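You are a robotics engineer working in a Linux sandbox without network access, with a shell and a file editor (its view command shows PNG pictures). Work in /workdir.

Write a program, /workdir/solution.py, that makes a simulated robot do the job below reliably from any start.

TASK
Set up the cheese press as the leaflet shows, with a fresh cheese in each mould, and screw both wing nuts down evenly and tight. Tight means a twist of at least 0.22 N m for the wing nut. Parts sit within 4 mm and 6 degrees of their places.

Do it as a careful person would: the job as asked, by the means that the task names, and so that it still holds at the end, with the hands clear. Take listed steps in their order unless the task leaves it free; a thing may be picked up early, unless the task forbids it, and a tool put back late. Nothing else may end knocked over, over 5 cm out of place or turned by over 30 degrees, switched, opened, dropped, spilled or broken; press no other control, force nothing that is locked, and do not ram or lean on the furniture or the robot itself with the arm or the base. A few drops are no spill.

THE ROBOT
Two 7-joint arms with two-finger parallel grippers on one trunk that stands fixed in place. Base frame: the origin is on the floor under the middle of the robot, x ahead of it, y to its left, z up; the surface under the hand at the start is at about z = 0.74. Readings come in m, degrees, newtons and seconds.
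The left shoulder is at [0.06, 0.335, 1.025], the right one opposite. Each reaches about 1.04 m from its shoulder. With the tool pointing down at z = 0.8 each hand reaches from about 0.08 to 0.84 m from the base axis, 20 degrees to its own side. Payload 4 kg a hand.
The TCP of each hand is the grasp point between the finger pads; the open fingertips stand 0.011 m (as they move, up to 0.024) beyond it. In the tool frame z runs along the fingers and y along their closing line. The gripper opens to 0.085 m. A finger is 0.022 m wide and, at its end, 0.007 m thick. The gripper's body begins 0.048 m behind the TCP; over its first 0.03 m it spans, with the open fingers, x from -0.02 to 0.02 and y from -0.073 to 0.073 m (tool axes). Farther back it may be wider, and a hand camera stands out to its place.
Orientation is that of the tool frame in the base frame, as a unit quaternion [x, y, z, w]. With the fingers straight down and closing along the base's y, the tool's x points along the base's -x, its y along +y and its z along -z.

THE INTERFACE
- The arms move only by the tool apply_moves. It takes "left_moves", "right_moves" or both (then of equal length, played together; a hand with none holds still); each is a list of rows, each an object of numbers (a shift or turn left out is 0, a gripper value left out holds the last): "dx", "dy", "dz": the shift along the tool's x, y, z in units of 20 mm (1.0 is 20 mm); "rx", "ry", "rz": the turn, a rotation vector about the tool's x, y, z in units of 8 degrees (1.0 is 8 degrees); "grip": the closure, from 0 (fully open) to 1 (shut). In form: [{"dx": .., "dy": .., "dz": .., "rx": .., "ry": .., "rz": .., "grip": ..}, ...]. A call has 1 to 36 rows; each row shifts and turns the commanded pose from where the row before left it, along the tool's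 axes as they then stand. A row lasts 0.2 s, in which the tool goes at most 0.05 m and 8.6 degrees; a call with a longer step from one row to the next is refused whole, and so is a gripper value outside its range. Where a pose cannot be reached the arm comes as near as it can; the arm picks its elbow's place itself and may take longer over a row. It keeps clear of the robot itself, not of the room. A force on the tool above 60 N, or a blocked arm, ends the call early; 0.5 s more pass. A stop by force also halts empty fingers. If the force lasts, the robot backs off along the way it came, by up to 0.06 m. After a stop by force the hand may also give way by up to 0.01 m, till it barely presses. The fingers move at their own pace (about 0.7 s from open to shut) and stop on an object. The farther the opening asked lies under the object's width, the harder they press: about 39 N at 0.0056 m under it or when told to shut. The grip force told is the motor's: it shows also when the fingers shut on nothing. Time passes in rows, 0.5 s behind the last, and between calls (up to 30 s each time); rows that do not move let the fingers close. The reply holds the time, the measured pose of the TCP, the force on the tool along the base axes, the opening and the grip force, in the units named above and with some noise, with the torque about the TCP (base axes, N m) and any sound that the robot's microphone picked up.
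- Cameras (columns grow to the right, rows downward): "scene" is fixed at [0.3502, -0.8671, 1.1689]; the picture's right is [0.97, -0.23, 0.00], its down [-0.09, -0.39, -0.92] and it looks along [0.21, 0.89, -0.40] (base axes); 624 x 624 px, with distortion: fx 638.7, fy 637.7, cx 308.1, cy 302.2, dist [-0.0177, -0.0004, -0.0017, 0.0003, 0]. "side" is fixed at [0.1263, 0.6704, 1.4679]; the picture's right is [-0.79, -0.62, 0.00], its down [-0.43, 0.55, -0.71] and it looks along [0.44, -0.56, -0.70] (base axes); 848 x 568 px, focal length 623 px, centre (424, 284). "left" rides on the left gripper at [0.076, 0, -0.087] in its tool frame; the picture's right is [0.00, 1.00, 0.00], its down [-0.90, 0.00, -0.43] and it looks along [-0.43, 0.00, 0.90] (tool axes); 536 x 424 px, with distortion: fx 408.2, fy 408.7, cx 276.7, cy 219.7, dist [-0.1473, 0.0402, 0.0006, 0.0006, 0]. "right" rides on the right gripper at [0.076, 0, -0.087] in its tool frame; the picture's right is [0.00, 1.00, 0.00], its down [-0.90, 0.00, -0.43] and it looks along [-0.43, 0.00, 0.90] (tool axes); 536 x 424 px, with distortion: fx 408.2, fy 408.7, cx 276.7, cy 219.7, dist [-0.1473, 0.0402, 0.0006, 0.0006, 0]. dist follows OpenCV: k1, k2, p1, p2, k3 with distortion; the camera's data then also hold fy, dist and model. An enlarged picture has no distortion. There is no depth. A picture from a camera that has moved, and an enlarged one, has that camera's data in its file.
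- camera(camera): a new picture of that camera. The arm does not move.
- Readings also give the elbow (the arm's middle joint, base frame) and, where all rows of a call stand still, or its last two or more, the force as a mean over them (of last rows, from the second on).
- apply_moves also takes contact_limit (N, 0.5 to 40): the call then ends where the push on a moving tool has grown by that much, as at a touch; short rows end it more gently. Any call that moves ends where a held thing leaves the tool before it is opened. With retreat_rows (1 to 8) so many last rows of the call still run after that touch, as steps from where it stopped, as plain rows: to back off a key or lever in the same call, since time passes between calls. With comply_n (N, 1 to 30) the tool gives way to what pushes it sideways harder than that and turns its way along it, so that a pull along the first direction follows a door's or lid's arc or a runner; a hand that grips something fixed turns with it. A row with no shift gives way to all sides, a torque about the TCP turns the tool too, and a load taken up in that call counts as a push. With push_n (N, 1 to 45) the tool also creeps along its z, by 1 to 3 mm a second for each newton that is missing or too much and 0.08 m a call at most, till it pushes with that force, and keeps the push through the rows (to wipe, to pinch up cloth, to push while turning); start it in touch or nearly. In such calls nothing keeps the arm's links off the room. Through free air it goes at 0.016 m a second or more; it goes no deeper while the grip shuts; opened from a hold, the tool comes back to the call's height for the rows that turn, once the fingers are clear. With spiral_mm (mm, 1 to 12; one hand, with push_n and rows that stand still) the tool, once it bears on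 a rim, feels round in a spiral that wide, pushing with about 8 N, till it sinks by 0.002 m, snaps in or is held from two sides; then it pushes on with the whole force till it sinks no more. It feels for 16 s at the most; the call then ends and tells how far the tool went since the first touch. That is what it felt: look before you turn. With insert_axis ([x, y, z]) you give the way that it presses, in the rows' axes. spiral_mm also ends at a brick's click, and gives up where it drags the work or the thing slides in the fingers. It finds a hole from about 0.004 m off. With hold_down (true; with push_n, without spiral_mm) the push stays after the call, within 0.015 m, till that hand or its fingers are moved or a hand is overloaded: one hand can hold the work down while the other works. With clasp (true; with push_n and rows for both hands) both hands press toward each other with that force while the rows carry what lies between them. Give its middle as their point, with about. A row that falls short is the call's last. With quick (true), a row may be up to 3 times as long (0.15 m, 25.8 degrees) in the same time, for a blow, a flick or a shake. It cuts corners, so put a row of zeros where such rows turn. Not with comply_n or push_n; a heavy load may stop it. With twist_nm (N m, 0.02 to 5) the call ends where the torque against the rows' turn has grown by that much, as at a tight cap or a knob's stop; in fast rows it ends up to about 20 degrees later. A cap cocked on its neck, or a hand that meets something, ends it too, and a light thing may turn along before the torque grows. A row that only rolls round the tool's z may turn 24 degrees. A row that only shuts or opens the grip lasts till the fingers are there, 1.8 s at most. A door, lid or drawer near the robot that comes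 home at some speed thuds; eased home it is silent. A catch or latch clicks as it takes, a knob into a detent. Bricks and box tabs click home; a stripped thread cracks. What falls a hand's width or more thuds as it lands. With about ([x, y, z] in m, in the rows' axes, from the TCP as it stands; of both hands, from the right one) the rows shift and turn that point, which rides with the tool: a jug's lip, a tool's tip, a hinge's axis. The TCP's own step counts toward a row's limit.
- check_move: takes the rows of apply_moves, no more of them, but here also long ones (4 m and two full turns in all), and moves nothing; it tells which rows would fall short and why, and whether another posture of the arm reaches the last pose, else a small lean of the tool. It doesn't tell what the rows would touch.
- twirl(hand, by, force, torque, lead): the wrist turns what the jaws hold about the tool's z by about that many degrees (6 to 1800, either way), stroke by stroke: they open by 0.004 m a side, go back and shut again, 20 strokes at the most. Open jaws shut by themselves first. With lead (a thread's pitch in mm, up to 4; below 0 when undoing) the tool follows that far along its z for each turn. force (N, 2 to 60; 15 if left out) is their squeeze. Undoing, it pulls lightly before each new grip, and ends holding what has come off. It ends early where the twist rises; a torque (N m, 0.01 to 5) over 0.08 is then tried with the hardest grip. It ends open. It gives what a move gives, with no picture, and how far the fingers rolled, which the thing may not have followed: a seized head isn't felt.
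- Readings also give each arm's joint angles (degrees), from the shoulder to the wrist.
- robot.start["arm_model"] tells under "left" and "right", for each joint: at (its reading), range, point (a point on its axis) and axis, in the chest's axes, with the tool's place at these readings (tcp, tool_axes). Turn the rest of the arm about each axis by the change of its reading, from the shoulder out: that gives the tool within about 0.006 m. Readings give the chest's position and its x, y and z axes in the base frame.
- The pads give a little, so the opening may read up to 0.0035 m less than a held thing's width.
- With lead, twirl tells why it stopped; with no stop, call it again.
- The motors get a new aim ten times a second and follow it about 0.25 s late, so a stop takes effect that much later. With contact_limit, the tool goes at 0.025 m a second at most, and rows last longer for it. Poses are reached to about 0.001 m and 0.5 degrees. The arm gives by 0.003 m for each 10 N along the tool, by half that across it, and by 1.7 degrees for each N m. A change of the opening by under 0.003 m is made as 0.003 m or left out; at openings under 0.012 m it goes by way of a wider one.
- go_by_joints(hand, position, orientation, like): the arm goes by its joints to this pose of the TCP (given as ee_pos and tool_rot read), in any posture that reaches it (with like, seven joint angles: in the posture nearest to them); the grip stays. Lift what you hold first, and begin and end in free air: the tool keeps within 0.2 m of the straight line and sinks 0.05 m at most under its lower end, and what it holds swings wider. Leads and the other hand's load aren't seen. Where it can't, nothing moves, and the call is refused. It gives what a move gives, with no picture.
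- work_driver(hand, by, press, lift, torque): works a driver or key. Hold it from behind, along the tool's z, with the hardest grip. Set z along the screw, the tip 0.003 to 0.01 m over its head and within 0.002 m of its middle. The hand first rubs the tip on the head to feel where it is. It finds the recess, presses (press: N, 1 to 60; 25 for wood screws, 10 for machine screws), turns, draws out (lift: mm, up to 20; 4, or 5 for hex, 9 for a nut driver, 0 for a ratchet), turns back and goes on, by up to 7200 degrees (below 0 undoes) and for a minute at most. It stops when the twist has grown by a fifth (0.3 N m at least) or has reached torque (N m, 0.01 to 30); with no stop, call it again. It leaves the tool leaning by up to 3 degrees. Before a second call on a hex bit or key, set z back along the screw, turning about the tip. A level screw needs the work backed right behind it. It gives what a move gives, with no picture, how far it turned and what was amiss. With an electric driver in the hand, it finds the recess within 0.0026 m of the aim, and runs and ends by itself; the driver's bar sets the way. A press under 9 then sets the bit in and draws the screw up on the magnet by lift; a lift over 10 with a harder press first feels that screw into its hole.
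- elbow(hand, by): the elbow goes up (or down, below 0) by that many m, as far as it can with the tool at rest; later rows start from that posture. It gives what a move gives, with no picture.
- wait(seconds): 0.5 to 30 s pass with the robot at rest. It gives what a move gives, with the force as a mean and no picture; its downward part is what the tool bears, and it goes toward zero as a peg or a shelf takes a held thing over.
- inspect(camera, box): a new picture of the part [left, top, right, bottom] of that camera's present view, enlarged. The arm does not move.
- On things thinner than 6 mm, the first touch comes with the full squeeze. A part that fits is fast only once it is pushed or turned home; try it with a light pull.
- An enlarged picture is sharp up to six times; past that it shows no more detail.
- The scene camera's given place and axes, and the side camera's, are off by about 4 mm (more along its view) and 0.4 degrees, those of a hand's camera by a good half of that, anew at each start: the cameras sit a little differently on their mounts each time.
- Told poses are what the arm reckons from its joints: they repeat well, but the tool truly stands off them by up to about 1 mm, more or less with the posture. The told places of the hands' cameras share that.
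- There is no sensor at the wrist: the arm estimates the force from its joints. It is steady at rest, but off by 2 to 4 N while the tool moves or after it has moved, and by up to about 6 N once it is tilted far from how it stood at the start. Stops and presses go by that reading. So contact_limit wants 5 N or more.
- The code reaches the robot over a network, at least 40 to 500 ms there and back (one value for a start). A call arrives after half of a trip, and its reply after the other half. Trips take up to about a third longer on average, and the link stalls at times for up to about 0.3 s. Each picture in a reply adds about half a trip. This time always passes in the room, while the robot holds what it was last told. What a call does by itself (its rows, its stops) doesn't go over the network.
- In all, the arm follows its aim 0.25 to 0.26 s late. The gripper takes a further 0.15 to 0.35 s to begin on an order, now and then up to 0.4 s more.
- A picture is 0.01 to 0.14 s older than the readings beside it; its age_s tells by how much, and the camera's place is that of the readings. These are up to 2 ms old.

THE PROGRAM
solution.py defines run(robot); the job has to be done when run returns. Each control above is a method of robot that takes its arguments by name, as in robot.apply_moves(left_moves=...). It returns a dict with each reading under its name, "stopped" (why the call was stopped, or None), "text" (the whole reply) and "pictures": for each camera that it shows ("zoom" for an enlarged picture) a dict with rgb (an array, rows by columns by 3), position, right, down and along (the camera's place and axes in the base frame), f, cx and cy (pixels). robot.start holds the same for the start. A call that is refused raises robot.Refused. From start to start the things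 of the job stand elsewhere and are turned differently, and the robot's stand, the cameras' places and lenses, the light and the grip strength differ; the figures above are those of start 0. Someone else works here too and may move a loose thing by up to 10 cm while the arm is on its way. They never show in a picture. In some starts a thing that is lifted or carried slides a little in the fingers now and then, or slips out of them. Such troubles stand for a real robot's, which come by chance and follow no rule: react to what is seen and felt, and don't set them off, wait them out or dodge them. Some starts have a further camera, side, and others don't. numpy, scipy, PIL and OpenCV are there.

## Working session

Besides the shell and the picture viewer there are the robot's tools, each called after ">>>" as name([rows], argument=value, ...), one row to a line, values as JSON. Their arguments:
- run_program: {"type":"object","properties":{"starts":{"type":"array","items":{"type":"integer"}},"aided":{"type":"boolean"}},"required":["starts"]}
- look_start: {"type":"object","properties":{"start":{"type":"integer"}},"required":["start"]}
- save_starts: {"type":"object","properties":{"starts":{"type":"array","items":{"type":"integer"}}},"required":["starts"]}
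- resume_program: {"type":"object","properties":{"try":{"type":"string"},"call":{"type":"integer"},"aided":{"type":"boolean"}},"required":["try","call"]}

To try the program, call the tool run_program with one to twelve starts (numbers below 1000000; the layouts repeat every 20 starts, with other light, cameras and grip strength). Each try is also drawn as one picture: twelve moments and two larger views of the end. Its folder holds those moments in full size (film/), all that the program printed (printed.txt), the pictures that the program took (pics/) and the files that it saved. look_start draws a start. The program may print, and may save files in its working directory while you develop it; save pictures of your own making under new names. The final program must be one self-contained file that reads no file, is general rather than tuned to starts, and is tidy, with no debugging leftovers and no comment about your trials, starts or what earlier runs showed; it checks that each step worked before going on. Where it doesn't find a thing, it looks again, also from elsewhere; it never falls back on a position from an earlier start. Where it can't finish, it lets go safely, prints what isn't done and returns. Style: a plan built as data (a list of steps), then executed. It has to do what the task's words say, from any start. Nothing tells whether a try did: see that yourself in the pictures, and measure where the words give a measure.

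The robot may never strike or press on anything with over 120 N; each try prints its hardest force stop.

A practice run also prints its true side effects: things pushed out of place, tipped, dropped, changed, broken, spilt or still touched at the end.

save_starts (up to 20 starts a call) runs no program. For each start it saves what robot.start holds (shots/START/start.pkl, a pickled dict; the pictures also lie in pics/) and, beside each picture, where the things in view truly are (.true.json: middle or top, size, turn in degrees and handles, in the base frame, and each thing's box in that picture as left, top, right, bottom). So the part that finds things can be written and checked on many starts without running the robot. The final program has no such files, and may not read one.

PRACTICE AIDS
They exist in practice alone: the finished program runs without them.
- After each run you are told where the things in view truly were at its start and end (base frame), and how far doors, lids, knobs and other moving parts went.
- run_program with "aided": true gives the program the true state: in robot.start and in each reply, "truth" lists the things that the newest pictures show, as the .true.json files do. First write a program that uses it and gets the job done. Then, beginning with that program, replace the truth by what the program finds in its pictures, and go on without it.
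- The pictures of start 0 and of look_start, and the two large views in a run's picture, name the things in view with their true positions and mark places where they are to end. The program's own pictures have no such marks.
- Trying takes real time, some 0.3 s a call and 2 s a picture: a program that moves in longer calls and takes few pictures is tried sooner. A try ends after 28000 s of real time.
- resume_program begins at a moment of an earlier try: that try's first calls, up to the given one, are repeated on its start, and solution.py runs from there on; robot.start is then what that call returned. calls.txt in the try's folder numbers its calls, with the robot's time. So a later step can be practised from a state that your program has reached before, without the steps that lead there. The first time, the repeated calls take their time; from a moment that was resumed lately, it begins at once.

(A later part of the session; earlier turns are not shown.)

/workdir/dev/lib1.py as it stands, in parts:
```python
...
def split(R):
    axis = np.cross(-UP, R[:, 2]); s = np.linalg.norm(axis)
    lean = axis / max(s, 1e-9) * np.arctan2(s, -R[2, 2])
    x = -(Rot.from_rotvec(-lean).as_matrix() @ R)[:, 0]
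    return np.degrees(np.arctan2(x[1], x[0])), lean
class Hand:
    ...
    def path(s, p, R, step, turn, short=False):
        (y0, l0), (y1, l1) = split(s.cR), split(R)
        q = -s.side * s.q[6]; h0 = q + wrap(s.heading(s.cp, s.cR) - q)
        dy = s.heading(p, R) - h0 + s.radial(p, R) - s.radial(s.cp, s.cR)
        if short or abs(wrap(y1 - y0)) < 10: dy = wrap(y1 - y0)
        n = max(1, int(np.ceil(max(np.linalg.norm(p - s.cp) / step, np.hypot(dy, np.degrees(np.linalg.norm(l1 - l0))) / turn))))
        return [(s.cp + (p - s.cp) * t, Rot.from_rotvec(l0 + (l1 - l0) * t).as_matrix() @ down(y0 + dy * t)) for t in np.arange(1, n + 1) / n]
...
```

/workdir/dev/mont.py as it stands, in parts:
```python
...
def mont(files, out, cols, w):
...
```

```bash
cd /workdir; cat > dev/v1.py <<'E'
import pickle, sys, cv2, numpy as np
sys.path.insert(0,'dev'); from mont import mont
ims=[]
for s in sys.argv[2:]:
    log,truth=pickle.load(open(f'runs/010_start{s}/log.pkl','rb'))
    ims+=[e['pic']['rgb'][:,:,::-1].copy() for e in log if e['tag']=='survey']
mont(ims,sys.argv[1],4,440)
E
python3 dev/v1.py /tmp/a.png 0 7; python3 - <<'E'
import pickle
log,truth=pickle.load(open('/workdir/runs/010_start0/log.pkl','rb'))
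for t in truth: print(t)
print({k:(v if k!='rgb' else v.shape) for k,v in log[0]['pic'].items()})
print({k:(v if k!='rgb' else v.shape) for k,v in log[4]['pic'].items()})
E
```

```text
{'name': 'cheese press base', 'centre': [0.609, 0.029, 0.819], 'size': [0.29, 0.136, 0.158], 'yaw': -89.0, 'tilt': 0, 'foot_top_z': [0.74, 0.898]}
{'name': 'whey pan', 'centre': [0.471, 0.118, 0.75], 'size': [0.182, 0.094, 0.02], 'yaw': -93.0, 'tilt': 0, 'foot_top_z': [0.74, 0.76]}
{'name': 'draining board', 'centre': [0.448, -0.094, 0.758], 'size': [0.173, 0.085, 0.036], 'yaw': -96.0, 'tilt': 0, 'foot_top_z': [0.74, 0.776]}
{'name': 'cheese mould', 'centre': [0.457, 0.278, 0.765], 'size': [0.06, 0.06, 0.05], 'yaw': -74.0, 'tilt': 0, 'foot_top_z': [0.74, 0.79]}
{'name': 'fresh cheese', 'centre': [0.504, 0.411, 0.762], 'size': [0.051, 0.051, 0.044], 'yaw': -9.0, 'tilt': 0, 'foot_top_z': [0.74, 0.784]}
{'name': 'follower', 'centre': [0.749, 0.202, 0.755], 'size': [0.052, 0.052, 0.031], 'yaw': -89.0, 'tilt': 0, 'foot_top_z': [0.74, 0.771]}
{'name': 'pusher block', 'centre': [0.7, -0.249, 0.755], 'size': [0.038, 0.038, 0.03], 'yaw': 70.0, 'tilt': 0, 'foot_top_z': [0.74, 0.77]}
{'name': 'washer', 'centre': [0.609, -0.221, 0.759], 'size': [0.028, 0.028, 0.004], 'yaw': -87.0, 'tilt': 0, 'foot_top_z': [0.757, 0.761]}
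{'name': 'cheese mould', 'centre': [0.598, 0.394, 0.765], 'size': [0.06, 0.06, 0.05], 'yaw': -21.0, 'tilt': 0, 'foot_top_z': [0.74, 0.79]}
{'name': 'fresh cheese', 'centre': [0.583, 0.232, 0.762], 'size': [0.051, 0.051, 0.044], 'yaw': -120.0, 'tilt': 0, 'foot_top_z': [0.74, 0.784]}
{'name': 'follower', 'centre': [0.429, 0.428, 0.755], 'size': [0.052, 0.052, 0.031], 'yaw': 78.0, 'tilt': 0, 'foot_top_z': [0.74, 0.771]}
{'name': 'pusher block', 'centre': [0.534, -0.27, 0.755], 'size': [0.038, 0.038, 0.03], 'yaw': -80.0, 'tilt': 0, 'foot_top_z': [0.74, 0.77]}
{'name': 'washer', 'centre': [0.611, -0.271, 0.759], 'size': [0.028, 0.028, 0.004], 'yaw': -87.0, 'tilt': 0, 'foot_top_z': [0.757, 0.761]}
{'name': 'crossbar', 'centre': [0.751, -0.016, 0.75], 'size': [0.276, 0.034, 0.02], 'yaw': 90.0, 'tilt': 0, 'foot_top_z': [0.74, 0.76]}
{'name': 'wing nut', 'centre': [0.715, -0.353, 0.749], 'size': [0.048, 0.018, 0.023], 'yaw': 65.0, 'tilt': 90, 'foot_top_z': [0.74, 0.758]}
{'name': 'wing nut', 'centre': [0.536, -0.405, 0.749], 'size': [0.048, 0.018, 0.023], 'yaw': 165.0, 'tilt': 90, 'foot_top_z': [0.74, 0.758]}
{'position': array([0.4001, 0.1406, 1.191 ]), 'right': array([ 9.e-04, -1.e+00,  6.e-04]), 'down': array([-1.0e+00, -9.0e-04,  2.5e-03]), 'along': array([-2.5e-03, -6.0e-04, -1.0e+00]), 'f': 408.2, 'cx': 276.7, 'cy': 219.7, 'fy': 408.7, 'dist': array([-0.1473,  0.0402,  0.0006,  0.0006,  0.    ]), 'model': 'radial', 'age_s': 0.114, 'rgb': (424, 536, 3)}
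{'position': array([0.4004, 0.4195, 1.1907]), 'right': array([-0.0013, -1.    , -0.0017]), 'down': array([-1.    ,  0.0013, -0.0056]), 'along': array([ 0.0057,  0.0017, -1.    ]), 'f': 1017.2, 'cx': 270.0, 'cy': -20.7, 'age_s': 0.125, 'rgb': (421, 536, 3)}
```

View /tmp/a.png

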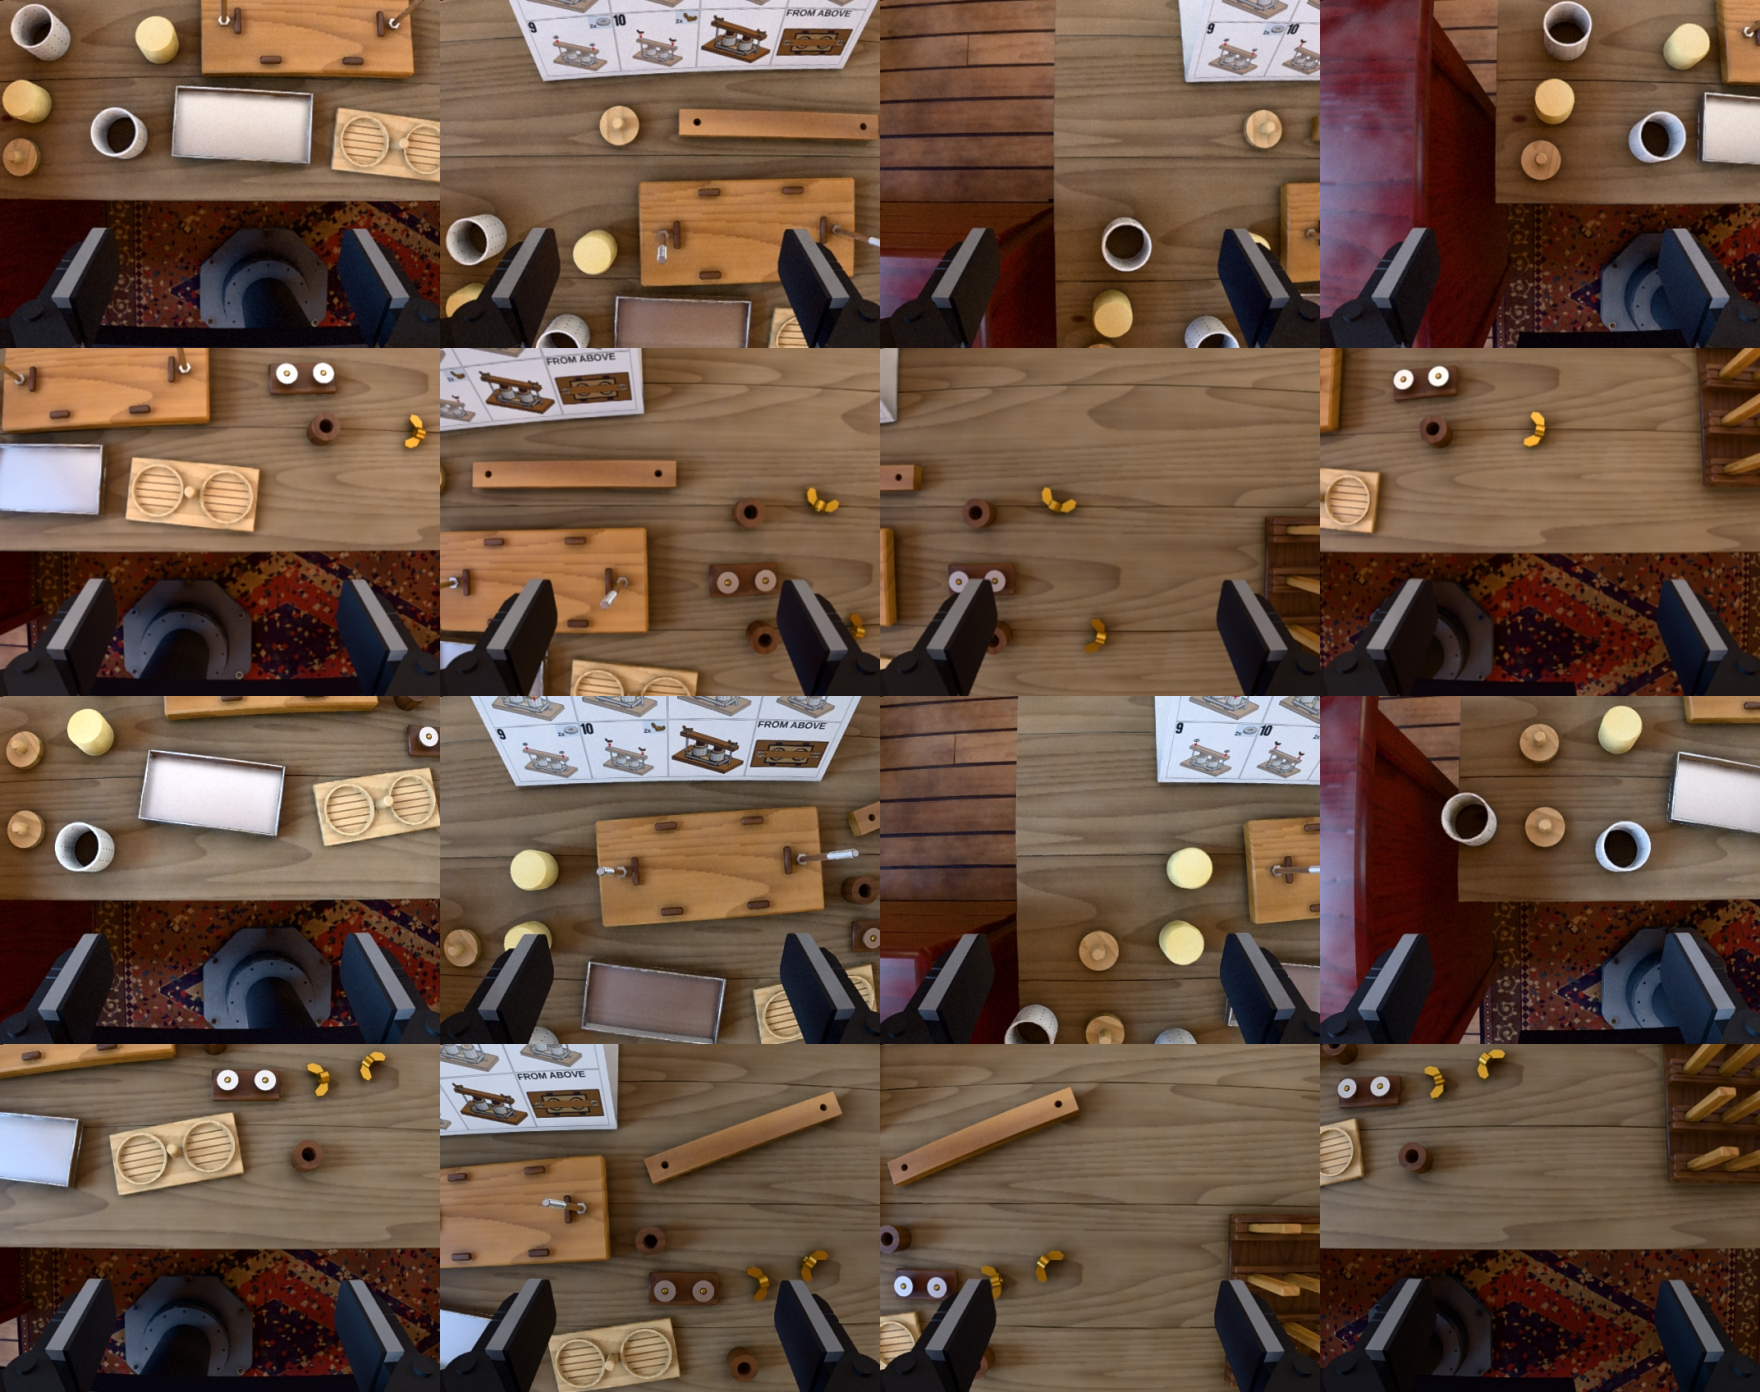

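```bash
cd /workdir; cat > dev/v2.py <<'E'
import pickle, sys, cv2, numpy as np
sys.path.insert(0,'dev'); from mont import mont
ims=[]
for s in sys.argv[2:]:
    log,truth=pickle.load(open(f'runs/010_start{s}/log.pkl','rb'))
    a=[e['pic']['rgb'][:,:,::-1].copy() for e in log if e['tag']=='survey']
    ims+=[a[0],a[1],a[4],a[5]]
mont(ims,sys.argv[1],6,330)
E
python3 dev/v2.py /tmp/a.png 1 3 4 6 10 12 13 16 18; python3 - <<'E'
import pickle,sys
sys.path.insert(0,'/workdir/dev'); from mont import mont
ims=[]
for s in (0,4,13):
    log,truth=pickle.load(open(f'/workdir/runs/010_start{s}/log.pkl','rb'))
    ims+=[e['pic']['rgb'][:,:,::-1].copy() for e in log if e['tag']=='fingers']
mont(ims,'/tmp/b.png',6,300)
E
```

```text
(no output)
```

View /tmp/a.png

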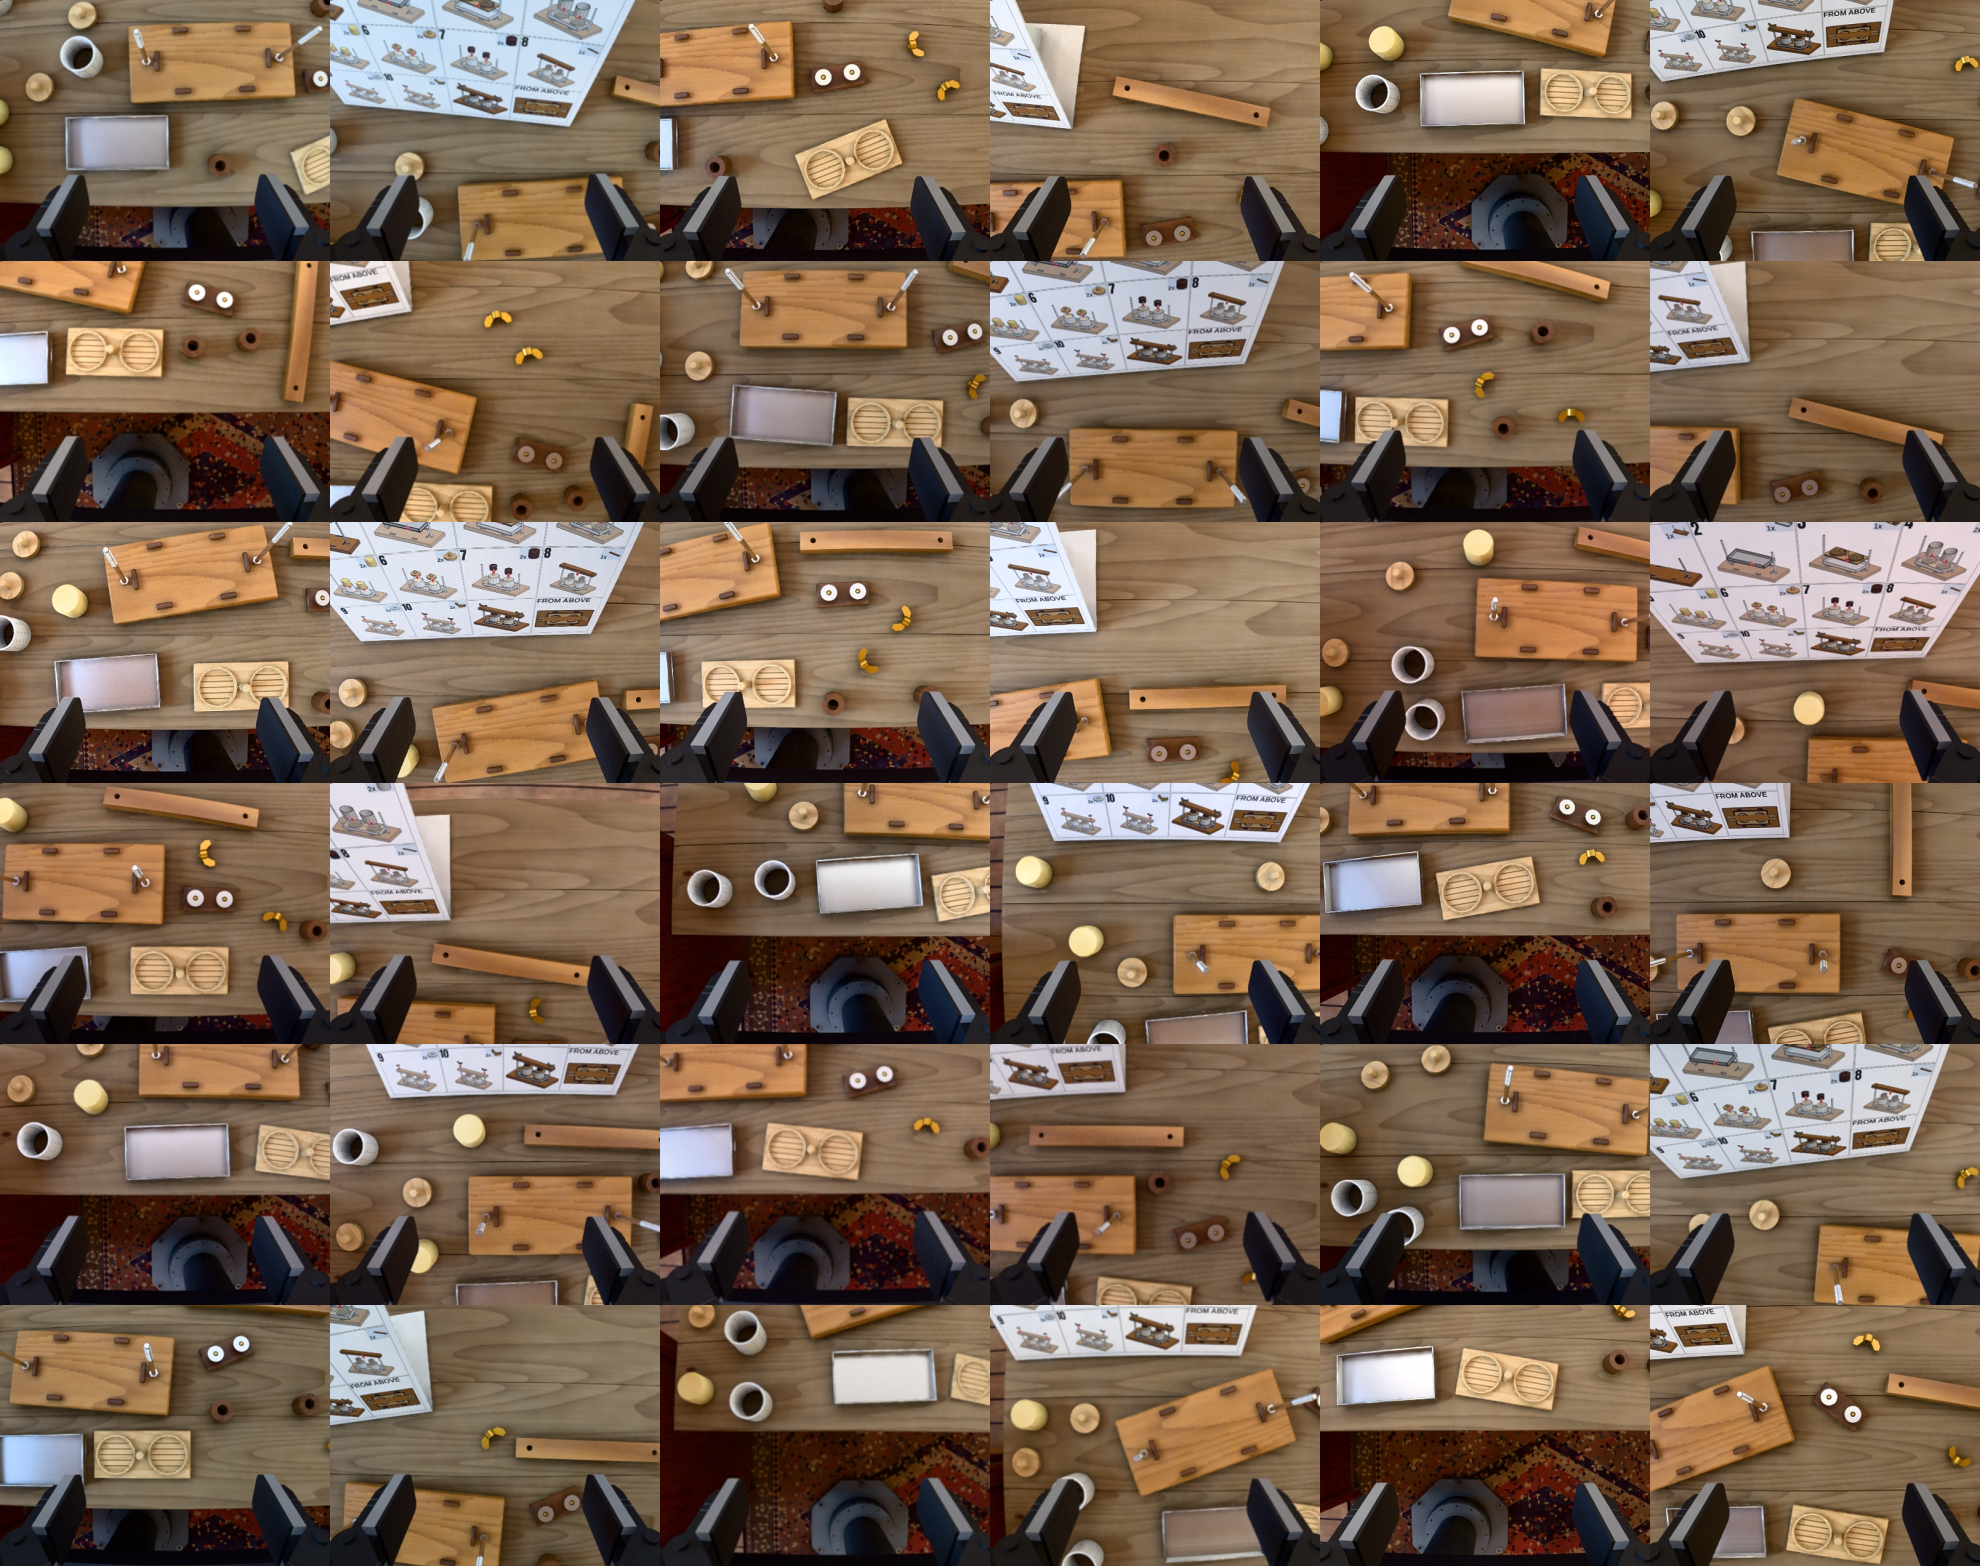

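View /tmp/b.png

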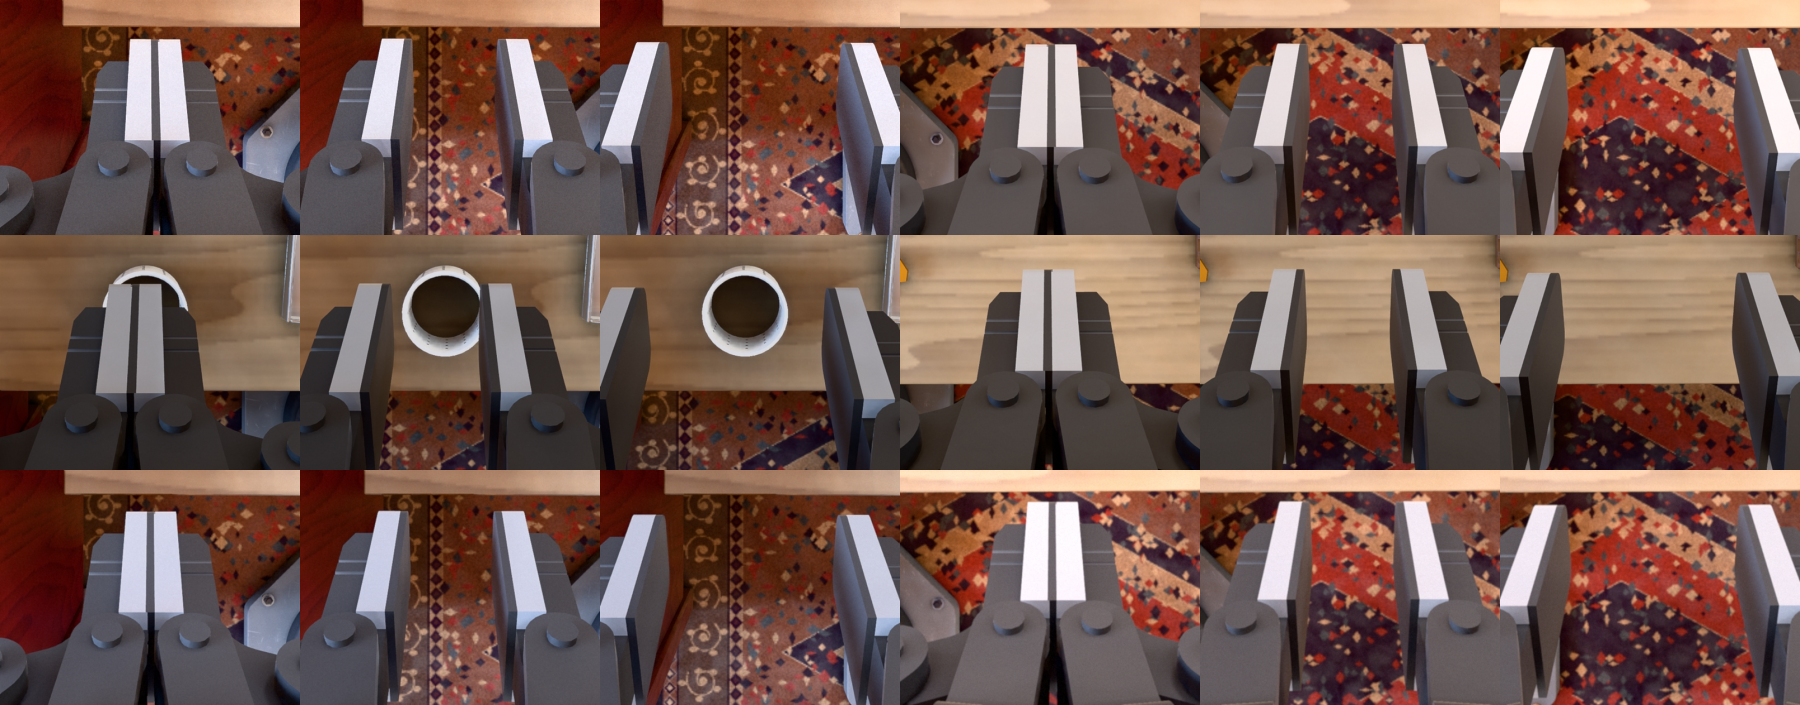

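```bash
cd /workdir; cat dev/e3.py; echo -----; cat dev/e5.py; echo -----; cat dev/e6.py; echo -----; cat dev/e7.py; tail -5 runs/007_start0/calls.txt; cat runs/007_start0/printed.txt | tail -30
```

```text
def run(robot):
    L, H = Hand(robot, "left"), Hand(robot, "right")
    s = robot.start
    B = things(s, "cheese press base")[0]; b = np.array(B["centre"])[:2]; by = fold(B["yaw"] - 90)
    U = rz(by)[:2, 1]; V = rz(by)[:2, 0]
    def tell(h, name, p, tag):
        t = near(h.r, name, p); d = np.array(t["centre"])[:2] - b
        print("   ", tag, name, "uv", np.array([d @ U, d @ V]) * 1000, "z", t["foot_top_z"], "yaw", t["yaw"], "tilt", t["tilt"])
    def pick(h, name, xy, tip, yaw, w, op, g=1.0):
        z = tip + ext(w); R = down(yaw)
        h.grip(G(op)); travel(h, np.r_[xy, z + 0.05], R); h.pic(); fine(h, np.r_[xy, z + 0.045], R); h.go(np.r_[xy, z], R, step=0.01); fine(h, np.r_[xy, z], R)
        if g is not None: h.grip(g)
        else:
            for ww in (0.0515, 0.0505, 0.0495, 0.0485, 0.0475, 0.0465):
                h.grip(G(0.058)); h.grip(G(ww)); print("   cheese", ww, h.w, h.f)
                if h.f > 2.0: break
        h.show("gripped " + name); z0 = h.p[2]
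        h.go(h.p + [0, 0, 0.04], step=0.01); h.pic(); h.show("lifted"); print("   ", near(h.r, name, xy))
        return z0
    def place(h, name, xy, z, yaw, op, drop=False, hover=0.03):
        R = down(yaw)
        travel(h, np.r_[xy, z + hover], R, 0.99); fine(h, np.r_[xy, z + hover], R); h.pic(); tell(h, name, xy, "hover"); F0 = h.F
        r = h.go(np.r_[xy, z - (0 if drop else 0.006)], R, step=0.004, contact_limit=6); print("   placed dz", (h.p[2] - z) * 1000, "dF", h.F - F0, "xy", h.err[:2]); tell(h, name, xy, "down")
        h.grip(G(op)); h.go(np.r_[h.p[:2], 0.97], R); h.pic(); tell(h, name, xy, "END")
    H.go([0.42, -0.35, 1.05], down(0))
    t = things(s, "whey pan")[0]; y = fold(t["yaw"] - 90); off = np.array([-0.046, 0.02, 0])
    z0 = pick(L, "whey pan", np.array(t["centre"][:2]) + (rz(y) @ off)[:2], 0.746, y + 90, 0.002, 0.025)
    place(L, "whey pan", b + (rz(by) @ off)[:2], z0 + 0.02, by + 90, 0.02)
    L.go([0.42, 0.35, 1.0], down(45))
    t = things(s, "draining board")[0]; y = fold(t["yaw"] - 90)
    z0 = pick(H, "draining board", t["centre"][:2], 0.757, y, 0.014, 0.035)
    place(H, "draining board", b, z0 + 0.022, by, 0.035)
    H.go([0.42, -0.35, 1.0], down(0))
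    for t, k in zip(things(s, "cheese mould"), (-1, 1)):
        z0 = pick(L, "cheese mould", t["centre"][:2], 0.765, 45, 0.06, 0.085)
        place(L, "cheese mould", b + k * 0.046 * U, z0 + 0.03, by + 45, 0.07)
    for t, k in zip(things(s, "fresh cheese"), (-1, 1)):
        z0 = pick(L, "fresh cheese", t["centre"][:2], 0.770, 45, 0.051, 0.075, None)
        m = near(L.r, "cheese mould", b + k * 0.046 * U)
        place(L, "fresh cheese", np.array(m["centre"][:2]), m["foot_top_z"][1] + 0.002 + ext(0.051), by + 45, 0.062, True, 0.04)
    for t, k in zip(things(s, "follower"), (-1, 1)):
        z0 = pick(L, "follower", t["centre"][:2], 0.755, 45, 0.016, 0.035)
        m = near(L.r, "cheese mould", b + k * 0.046 * U); c = near(L.r, "fresh cheese", b + k * 0.046 * U)
        place(L, "follower", np.array(m["centre"][:2]), z0 + c["foot_top_z"][1] - 0.74, by + 45, 0.028)
    L.go([0.42, 0.35, 1.0], down(45))
    for t, k in zip(things(s, "pusher block"), (1, -1)):
        z0 = pick(H, "pusher block", t["centre"][:2], 0.750, -45, 0.038, 0.06)
        m = near(H.r, "follower", b + k * 0.046 * U)
        place(H, "pusher block", np.array(m["centre"][:2]), z0 + m["foot_top_z"][0] + 0.011 - 0.74, by - 45, 0.05, hover=0.04)
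    t = things(s, "crossbar")[0]; y = fold(t["yaw"] - 90); off = np.array([0, 0.05, 0])
    z0 = pick(H, "crossbar", np.array(t["centre"][:2]) + (rz(y) @ off)[:2], 0.743, y - 90, 0.034, 0.055)
    m = near(H.r, "pusher block", b)
    place(H, "crossbar", b + (rz(by) @ off)[:2], z0 + m["foot_top_z"][1] - 0.74, by - 90, 0.05, hover=0.052)
    for t, k in zip(things(s, "washer"), (1, -1)):
        z0 = pick(H, "washer", t["centre"][:2], 0.7555, -90, 0.028, 0.045)
        m = near(H.r, "crossbar", b)
        place(H, "washer", b + k * 0.115 * U, z0 + m["foot_top_z"][1] - 0.757 + 0.002, by - 90, 0.04, True)
    H.go([0.42, -0.35, 1.0], down(0))
-----
def run(robot):
    L, H = Hand(robot, "left"), Hand(robot, "right")
    s = H.r
    B = things(s, "cheese press base")[0]; b = np.array(B["centre"])[:2]; by = fold(B["yaw"] - 90)
    U = rz(by)[:2, 1]; V = rz(by)[:2, 0]
    def tell(h, name, p, tag):
        t = near(h.r, name, p); d = np.array(t["centre"])[:2] - b
        print("   ", tag, name, "uv", np.array([d @ U, d @ V]) * 1000, "z", t["foot_top_z"], "yaw", t["yaw"], "tilt", t["tilt"])
    def pick(h, name, xy, z, R, op):
        h.grip(G(op)); travel(h, np.r_[xy, z + 0.045], R); h.pic(); h.go(np.r_[xy, z], R, step=0.01); print("   err", h.err)
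        h.grip(1); h.show("gripped " + name); z0 = h.p[2]
        h.go(h.cp + [0, 0, 0.04], step=0.01); h.pic(); print("   ", near(h.r, name, xy))
        return z0 if h.w > 0.002 else None
    def place(h, name, xy, z, R, op, drop=False, hover=0.03):
        travel(h, np.r_[xy, z + hover], R, 0.99); h.pic(); tell(h, name, xy, "hover"); F0 = h.F
        r = h.go(np.r_[xy, z - (0 if drop else 0.002)], R, step=0.004, contact_limit=6, free=False); print("   placed dz", (h.p[2] - z) * 1000, "dF", h.F - F0, "xy", h.p[:2]-xy); tell(h, name, xy, "down")
        h.grip(G(op)); h.go(np.r_[h.cp[:2], 0.97], R); h.pic(); tell(h, name, xy, "END")
    L.go(np.r_[L.p[:2], 1.0]); L.go([0.42, 0.4, 1.0], down(90))
    for t, k in zip(things(s, "pusher block"), (1, -1)):
        z0 = None
        while z0 is None:
            t = near(H.r, "pusher block", t["centre"]); z0 = pick(H, "pusher block", t["centre"][:2], 0.750 + ext(0.038), down(-45), 0.06)
        m = near(H.r, "follower", b + k * 0.046 * U)
        place(H, "pusher block", np.array(m["centre"][:2]), z0 + 0.834 - 0.74, down(by - 45), 0.05, hover=0.04)
    t = things(s, "crossbar")[0]; y = fold(t["yaw"] - 90); off = np.array([0, -0.05, 0])
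    z0 = None
    while z0 is None:
        t = things(H.r, "crossbar")[0]; y = fold(t["yaw"] - 90)
        z0 = pick(H, "crossbar", np.array(t["centre"][:2]) + (rz(y) @ off)[:2], 0.742 + ext(0.034) * 0.966 + 0.003, down(y + 90, -15), 0.055)
    place(H, "crossbar", b + (rz(by) @ off)[:2], z0 + 0.864 - 0.74, down(by + 90, -15), 0.05, hover=0.045)
    for t, k in zip(things(s, "washer"), (1, -1)):
        z0 = pick(H, "washer", t["centre"][:2], 0.7555 + ext(0.028), down(-90), 0.045)
        place(H, "washer", b + k * 0.115 * U, z0 + 0.884 - 0.757 + 0.003, down(by - 90), 0.04, True, 0.02)
    H.go([0.5, -0.35, 0.97], down(-90)); print("CALL before nuts", H.r["clock"])
    t = near(H.r, "wing nut", (0.536, -0.405)); u = rz(t["yaw"] - 90)[:, 0]
    c = np.array(t["centre"]) + u * 0.002; yaw = t["yaw"] + 90
    R = down(yaw - 180, 50); a, bb = 0.0045, 0.006
    print("tool z", R[:, 2], "u", u, "heading", H.heading(c, R))
    off = np.array([-0.011 + bb, 0, ext(0.048) - a]); p = c - R @ off
    H.grip(G(0.06)); travel(H, p + [0, 0, 0.04], R); H.pic(); H.go(p, R, step=0.008); H.show("at nut"); print(H.err); H.grip(1); H.show("grip"); H.pic()
    H.go(p + [0, 0, 0.05], step=0.01); H.pic(); print(near(H.r, "wing nut", c))
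    R2 = down(yaw - 180, -40); c2 = np.r_[c[:2], 0.74 + 0.0135]; p2 = c2 - R2 @ off
    H.go(p2 + [0, 0, 0.05], R2); H.pic(); print(near(H.r, "wing nut", c)); H.show("turned")
    H.go(p2 - [0, 0, 0.001], step=0.004, contact_limit=6, free=False); H.show("down"); print(H.p - p2, near(H.r, "wing nut", c))
    H.grip(G(0.06)); print(near(H.r, "wing nut", c)); H.go(p2 + [0, 0, 0.06], R2); H.pic(); print(near(H.r, "wing nut", c))
-----
def run(robot):
    L, H = Hand(robot, "left"), Hand(robot, "right")
    s = H.r
    B = things(s, "cheese press base")[0]; b = np.array(B["centre"])[:2]; by = fold(B["yaw"] - 90)
    U = rz(by)[:2, 1]
    L.go([0.42, 0.4, 1.0], down(90))
    t = min(things(s, "wing nut"), key=lambda t: t["centre"][0]); u = rz(t["yaw"] - 90)[:, 0]
    c = np.array(t["centre"]) + u * 0.002; yaw = t["yaw"] + 90
    def nut(tag):
        t = near(H.r, "wing nut", H.p); print(tag, t["centre"], t["foot_top_z"], "yaw", t["yaw"], "tilt", t["tilt"], "| F", H.F, "T", H.T, "w", H.w, "p", H.p, "t", H.r["clock"]); return t
    R = down(yaw - 180, 50); a, bb = 0.0045, 0.006
    print("tool z", R[:, 2], "u", u, "heading", H.heading(c, R))
    off = np.array([-0.011 + bb, 0, ext(0.048) - a]); p = c - R @ off
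    H.grip(G(0.06)); travel(H, p + [0, 0, 0.04], R, 0.9); H.pic(); H.go(p, R, step=0.008); nut("at nut"); print(H.err); H.grip(1); nut("grip"); H.pic()
    H.go(p + [0, 0, 0.05], step=0.01); H.pic(); nut("lifted")
    R2 = down(yaw - 180, -40); c2 = np.r_[c[:2], 0.74 + 0.0135]; p2 = c2 - R2 @ off
    H.go(p2 + [0, 0, 0.05], R2); H.pic(); nut("turned")
    H.go(p2 - [0, 0, 0.001], step=0.004, contact_limit=6, free=False); nut("down"); print(H.p - p2)
    H.grip(G(0.06)); nut("open"); H.go(p2 + [0, 0, 0.06], R2); H.pic(); t = nut("left")
    c = np.array(t["centre"]); yaw = fold(t["yaw"] - 90 + 60) - 60; R = down(yaw)
    p = np.r_[c[:2], 0.745 + ext(0.048)]
    H.go(p + [0, 0, 0.05], R); H.pic(); H.go(p, step=0.008); H.grip(1); nut("regrip"); z0 = H.p[2]; H.go(p + [0, 0, 0.04], step=0.01); H.pic(); nut("lifted")
    rod = b - 0.115 * U; R = down(-20); p = np.r_[rod, z0 + 0.158]
    travel(H, p + [0, 0, 0.01], R, 0.96); H.pic(); nut("over rod"); print(rod)
    H.go(p - [0, 0, 0.012], step=0.002, contact_limit=5, free=False); nut("touch"); H.pic()
-----
def run(robot):
    H = Hand(robot, "right")
    def nut(tag):
        t = near(H.r, "wing nut", H.p); print(tag, t["centre"], t["foot_top_z"], t["yaw"], t["tilt"], "| F", H.F, "T", H.T, "w", H.w, "p", H.p, "q7", H.q[6], "t", H.r["clock"], H.r["stopped"], H.r.get("sound"), H.r.get("heard")); return t
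    keys = set(H.r)
    nut("start")
    for i in range(6):
        H.raw([{"rz": 1.875}] * 3, push_n=4); nut("turn")
        for k in set(H.r) - keys: print("  NEW", k, H.r[k])
    H.raw([{"dz": -0.05}] * 2, contact_limit=6); nut("pull")
    H.raw([{"dz": 0.05}] * 2, contact_limit=6); nut("back")
    H.grip(G(0.06)); nut("open"); H.raw([{"rz": -2.8125}] * 8); nut("back"); H.grip(1); nut("shut")
    for i in range(2):
        H.raw([{"rz": 2.8125}] * 8, twist_nm=0.2); nut("turn")
        H.grip(G(0.06)); nut("open"); H.raw([{"rz": -2.8125}] * 8); H.grip(1); nut("shut")
    r = H.take(robot.twirl(hand="right", by=720, lead=1.25, force=20)); nut("twirl"); print({k: v for k, v in r.items() if k not in keys})
    H.pic()
319 400.1 s camera
320 401.7 s apply_moves
321 403.1 s apply_moves
322 404.6 s apply_moves
323 404.7 s camera
    down crossbar uv [-16.9974  -0.2967] z [0.831, 0.86] yaw 95.0 tilt 2
    END crossbar uv [-30.4042 137.4903] z [0.74, 0.76] yaw 82.0 tilt 0
   err [-1.3    -0.9    -0.8775  0.      0.     -0.081 ]
gripped washer p [ 0.6081 -0.2209  0.7788] F [0.5 1.5 0.5] T [-0.18  0.2  -0.12] w 0.0281 f 39.2 q7 51.3 t 379.1
    {'name': 'washer', 'centre': [0.608, -0.222, 0.798], 'size': [0.028, 0.028, 0.004], 'yaw': -87.0, 'tilt': 0, 'foot_top_z': [0.796, 0.8]}
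SHORT [ -1.593  -63.6825  -1.6     -0.162   -0.0014  -0.1092]
SHORT [ -0.393  -47.6825  -0.3      0.2438  -0.0789  -0.1896]
    hover washer uv [67.0247 -0.8304] z [0.907, 0.911] yaw -87.0 tilt 0
SHORT [ -0.993  -35.6825  -0.2      0.2438  -0.0789  -0.1896]
   placed dz -0.200000000000089 dF [0.  0.9 1.1] xy [-0.001  -0.0357]
    down washer uv [79.0403 -1.6208] z [0.887, 0.891] yaw -87.0 tilt 0
SHORT [ -1.893  -36.5825 -22.2      0.3256  -0.1592  -0.1896]
    END washer uv [91.794  12.6039] z [0.786, 0.79] yaw -9.0 tilt 180
SHORT [ -2.2197 -27.9369 -16.2      0.3259  -0.1998  -0.1422]
SHORT [  0.     -19.2    -12.      -0.081   -0.4052   0.1621]
SHORT [  0.1    -15.2    -10.0775  -0.081   -0.081   -0.    ]
SHORT [ -0.2    -11.4     -7.3775  -0.1621  -0.       0.1621]
   err [ -0.2    -11.4     -7.3775  -0.1621  -0.       0.1621]
gripped washer p [ 0.6108 -0.2824  0.7718] F [0.6 0.5 1.1] T [ 0.04  0.15 -0.02] w 0.0 f 27.7 q7 63.7 t 403.1
SHORT [ 0.15   -9.25   -5.0331 -0.0405 -0.081   0.1216]
    {'name': 'washer', 'centre': [0.611, -0.257, 0.759], 'size': [0.028, 0.028, 0.004], 'yaw': -86.0, 'tilt': 0, 'foot_top_z': [0.757, 0.761]}
Traceback (most recent call last):
  File "solution.py", line 101, in run
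    place(H, "washer", b + k * 0.115 * U, z0 + 0.884 - 0.757 + 0.003, down(by - 90), 0.04, True, 0.02)
                                          ~~~^~~~~~~
TypeError: unsupported operand type(s) for +: 'NoneType' and 'float'
```

```bash
cd /workdir; python3 - <<'E'
import json,glob,numpy as np
for s in range(20):
    f=glob.glob(f'shots/{s}/pics/*scene*.true.json')+glob.glob(f'shots/{s}/*scene*.true.json')
    seen={}
    for g in glob.glob(f'shots/{s}/**/*.true.json',recursive=True):
        d=json.load(open(g)); L=d if isinstance(d,list) else d.get('things',d)
        for t in L:
            c=t.get('centre') or t.get('middle') or t.get('top')
            seen[(t['name'],tuple(c))]=t.get('yaw')
    o=[]
    for (n,c),y in sorted(seen.items()):
        o.append(f"{n.split()[-1][:4]}({c[0]:.2f},{c[1]:.2f}"+(f",{y:.0f}" if n.split()[-1] in('base','crossbar','nut') else "")+")")
    print(s,' '.join(o))
E
```

```text
0 moul(0.46,0.28) moul(0.60,0.39) base(0.61,0.03,-89) cros(0.75,-0.02,90) boar(0.45,-0.09) foll(0.43,0.43) foll(0.75,0.20) chee(0.50,0.41) chee(0.58,0.23) bloc(0.53,-0.27) bloc(0.70,-0.25) wash(0.61,-0.22) wash(0.61,-0.27) pan(0.47,0.12) nut(0.54,-0.41,165) nut(0.71,-0.35,65)
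1 moul(0.54,0.30) moul(0.67,0.49) base(0.53,0.07,-88) cros(0.74,-0.20,78) boar(0.36,-0.17) foll(0.49,0.38) foll(0.62,0.31) chee(0.35,0.47) chee(0.44,0.47) bloc(0.35,0.06) bloc(0.65,-0.15) wash(0.50,-0.13) wash(0.51,-0.18) pan(0.39,0.24) nut(0.49,-0.35,-54) nut(0.57,-0.30,13)
2 moul(0.28,0.36) moul(0.31,0.26) base(0.47,-0.04,-96) cros(0.61,-0.09,-95) boar(0.31,-0.17) foll(0.49,0.19) foll(0.55,0.28) chee(0.39,0.36) chee(0.41,0.28) bloc(0.36,-0.30) bloc(0.47,-0.41) wash(0.51,-0.29) wash(0.53,-0.24) pan(0.30,0.04) nut(0.28,-0.34,80) nut(0.40,-0.41,42)
3 moul(0.41,0.48) moul(0.47,0.34) base(0.65,0.06,-104) cros(0.53,-0.38,-9) boar(0.48,-0.04) foll(0.71,0.28) foll(0.72,0.43) chee(0.55,0.47) chee(0.57,0.32) bloc(0.48,-0.18) bloc(0.50,-0.28) wash(0.57,-0.23) wash(0.58,-0.18) pan(0.47,0.17) nut(0.75,-0.19,-75) nut(0.82,-0.13,-77)
4 moul(0.34,0.42) moul(0.47,0.49) base(0.55,0.15,-91) cros(0.62,-0.23,-104) boar(0.35,0.02) foll(0.46,0.38) foll(0.65,0.39) chee(0.56,0.52) chee(0.65,0.49) bloc(0.34,-0.17) bloc(0.51,-0.23) wash(0.51,-0.08) wash(0.52,-0.12) pan(0.37,0.22) nut(0.36,-0.29,-90) nut(0.42,-0.13,-26)
5 moul(0.35,0.29) moul(0.55,0.17) base(0.56,-0.03,-92) cros(0.65,-0.36,56) boar(0.38,-0.12) foll(0.43,0.38) foll(0.59,0.35) chee(0.51,0.28) chee(0.64,0.20) bloc(0.40,-0.40) bloc(0.51,-0.33) wash(0.40,-0.30) wash(0.41,-0.26) pan(0.39,0.14) nut(0.32,-0.29,-77) nut(0.36,-0.49,79)
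6 moul(0.34,0.50) moul(0.44,0.43) base(0.55,0.10,-81) cros(0.61,-0.22,91) boar(0.35,0.01) foll(0.54,0.44) foll(0.61,0.41) chee(0.43,0.53) chee(0.50,0.32) bloc(0.32,-0.14) bloc(0.33,-0.31) wash(0.51,-0.14) wash(0.51,-0.19) pan(0.35,0.25) nut(0.39,-0.20,33) nut(0.46,-0.27,152)
7 moul(0.44,0.32) moul(0.48,0.52) base(0.69,0.08,-86) cros(0.80,-0.25,-69) boar(0.50,-0.07) foll(0.47,0.42) foll(0.58,0.43) chee(0.60,0.32) chee(0.69,0.31) bloc(0.49,-0.24) bloc(0.66,-0.12) wash(0.59,-0.19) wash(0.59,-0.14) pan(0.51,0.16) nut(0.60,-0.27,-164) nut(0.63,-0.34,-37)
8 moul(0.38,0.35) moul(0.47,0.37) base(0.57,-0.05,-91) cros(0.69,-0.14,81) boar(0.42,-0.14) foll(0.59,0.23) foll(0.70,0.07) chee(0.47,0.27) chee(0.57,0.38) bloc(0.46,-0.32) bloc(0.74,-0.36) wash(0.57,-0.31) wash(0.58,-0.26) pan(0.39,0.07) nut(0.37,-0.28,42) nut(0.38,-0.45,14)
9 moul(0.33,0.20) moul(0.41,0.39) base(0.51,-0.04,97) cros(0.65,-0.40,92) boar(0.32,-0.14) foll(0.51,0.31) foll(0.53,0.20) chee(0.29,0.33) chee(0.42,0.26) bloc(0.33,-0.28) bloc(0.53,-0.38) wash(0.45,-0.24) wash(0.46,-0.29) pan(0.35,0.06) nut(0.27,-0.35,173) nut(0.36,-0.49,147)
10 moul(0.29,0.25) moul(0.39,0.27) base(0.46,0.02,-92) cros(0.60,-0.16,-99) boar(0.31,-0.16) foll(0.41,0.43) foll(0.55,0.30) chee(0.32,0.44) chee(0.59,0.16) bloc(0.28,-0.33) bloc(0.38,-0.40) wash(0.43,-0.23) wash(0.43,-0.18) pan(0.30,0.09) nut(0.40,-0.33,-120) nut(0.51,-0.20,11)
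11 moul(0.38,0.46) moul(0.38,0.33) base(0.51,0.06,-89) cros(0.76,-0.14,2) boar(0.37,-0.04) foll(0.59,0.43) foll(0.62,0.26) chee(0.46,0.28) chee(0.50,0.36) bloc(0.29,-0.07) bloc(0.34,-0.19) wash(0.48,-0.23) wash(0.49,-0.18) pan(0.36,0.16) nut(0.42,-0.30,1) nut(0.54,-0.32,-11)
12 moul(0.45,0.35) moul(0.47,0.23) base(0.62,-0.03,-90) cros(0.86,-0.29,178) boar(0.45,-0.14) foll(0.59,0.19) foll(0.76,-0.06) chee(0.64,0.27) chee(0.76,0.36) bloc(0.42,-0.34) bloc(0.59,-0.42) wash(0.58,-0.32) wash(0.60,-0.28) pan(0.46,0.07) nut(0.51,-0.32,-80) nut(0.62,-0.47,-169)
13 moul(0.47,0.37) moul(0.74,0.40) base(0.61,0.05,-90) cros(0.75,-0.04,-91) boar(0.45,-0.11) foll(0.57,0.42) foll(0.66,0.29) chee(0.54,0.28) chee(0.76,0.19) bloc(0.45,-0.41) bloc(0.67,-0.14) wash(0.57,-0.19) wash(0.58,-0.24) pan(0.45,0.13) nut(0.49,-0.31,-98) nut(0.70,-0.26,-33)
14 moul(0.44,0.35) moul(0.57,0.19) base(0.61,-0.04,-88) cros(0.74,-0.14,96) boar(0.46,-0.12) foll(0.69,0.20) foll(0.70,0.35) chee(0.54,0.28) chee(0.57,0.40) bloc(0.65,-0.40) bloc(0.75,-0.35) wash(0.56,-0.29) wash(0.57,-0.24) pan(0.45,0.11) nut(0.46,-0.30,-19) nut(0.82,-0.19,103)
15 moul(0.41,0.31) moul(0.51,0.40) base(0.57,0.02,-90) cros(0.75,-0.31,-91) boar(0.40,-0.22) foll(0.69,0.40) foll(0.71,0.15) chee(0.37,0.40) chee(0.63,0.26) bloc(0.49,-0.37) bloc(0.53,-0.27) wash(0.61,-0.23) wash(0.62,-0.28) pan(0.41,0.10) nut(0.43,-0.45,103) nut(0.71,-0.12,-3)
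16 moul(0.32,0.29) moul(0.37,0.38) base(0.52,0.00,-95) cros(0.66,-0.30,88) boar(0.37,-0.09) foll(0.59,0.35) foll(0.61,0.24) chee(0.41,0.27) chee(0.47,0.41) bloc(0.45,-0.23) bloc(0.46,-0.39) wash(0.55,-0.22) wash(0.57,-0.27) pan(0.36,0.10) nut(0.38,-0.46,-125) nut(0.68,-0.12,-51)
17 moul(0.36,0.39) moul(0.48,0.31) base(0.47,-0.01,-91) cros(0.58,-0.35,-77) boar(0.30,-0.16) foll(0.24,0.31) foll(0.43,0.40) chee(0.34,0.26) chee(0.56,0.21) bloc(0.28,-0.46) bloc(0.40,-0.39) wash(0.42,-0.21) wash(0.43,-0.26) pan(0.31,0.06) nut(0.32,-0.35,78) nut(0.49,-0.39,139)
18 moul(0.47,0.28) moul(0.59,0.29) base(0.70,0.06,109) cros(0.76,-0.40,82) boar(0.51,-0.17) foll(0.64,0.39) foll(0.72,0.28) chee(0.49,0.38) chee(0.72,0.37) bloc(0.54,-0.46) bloc(0.54,-0.37) wash(0.72,-0.20) wash(0.75,-0.16) pan(0.52,0.04) nut(0.65,-0.39,53) nut(0.85,-0.23,-105)
19 moul(0.33,0.34) moul(0.64,0.27) base(0.51,0.06,-92) cros(0.68,-0.21,-81) boar(0.37,-0.04) foll(0.44,0.50) foll(0.65,0.04) chee(0.42,0.41) chee(0.66,0.37) bloc(0.31,-0.17) bloc(0.54,-0.13) wash(0.46,-0.23) wash(0.47,-0.18) pan(0.34,0.15) nut(0.37,-0.30,-147) nut(0.52,-0.41,-51)
```

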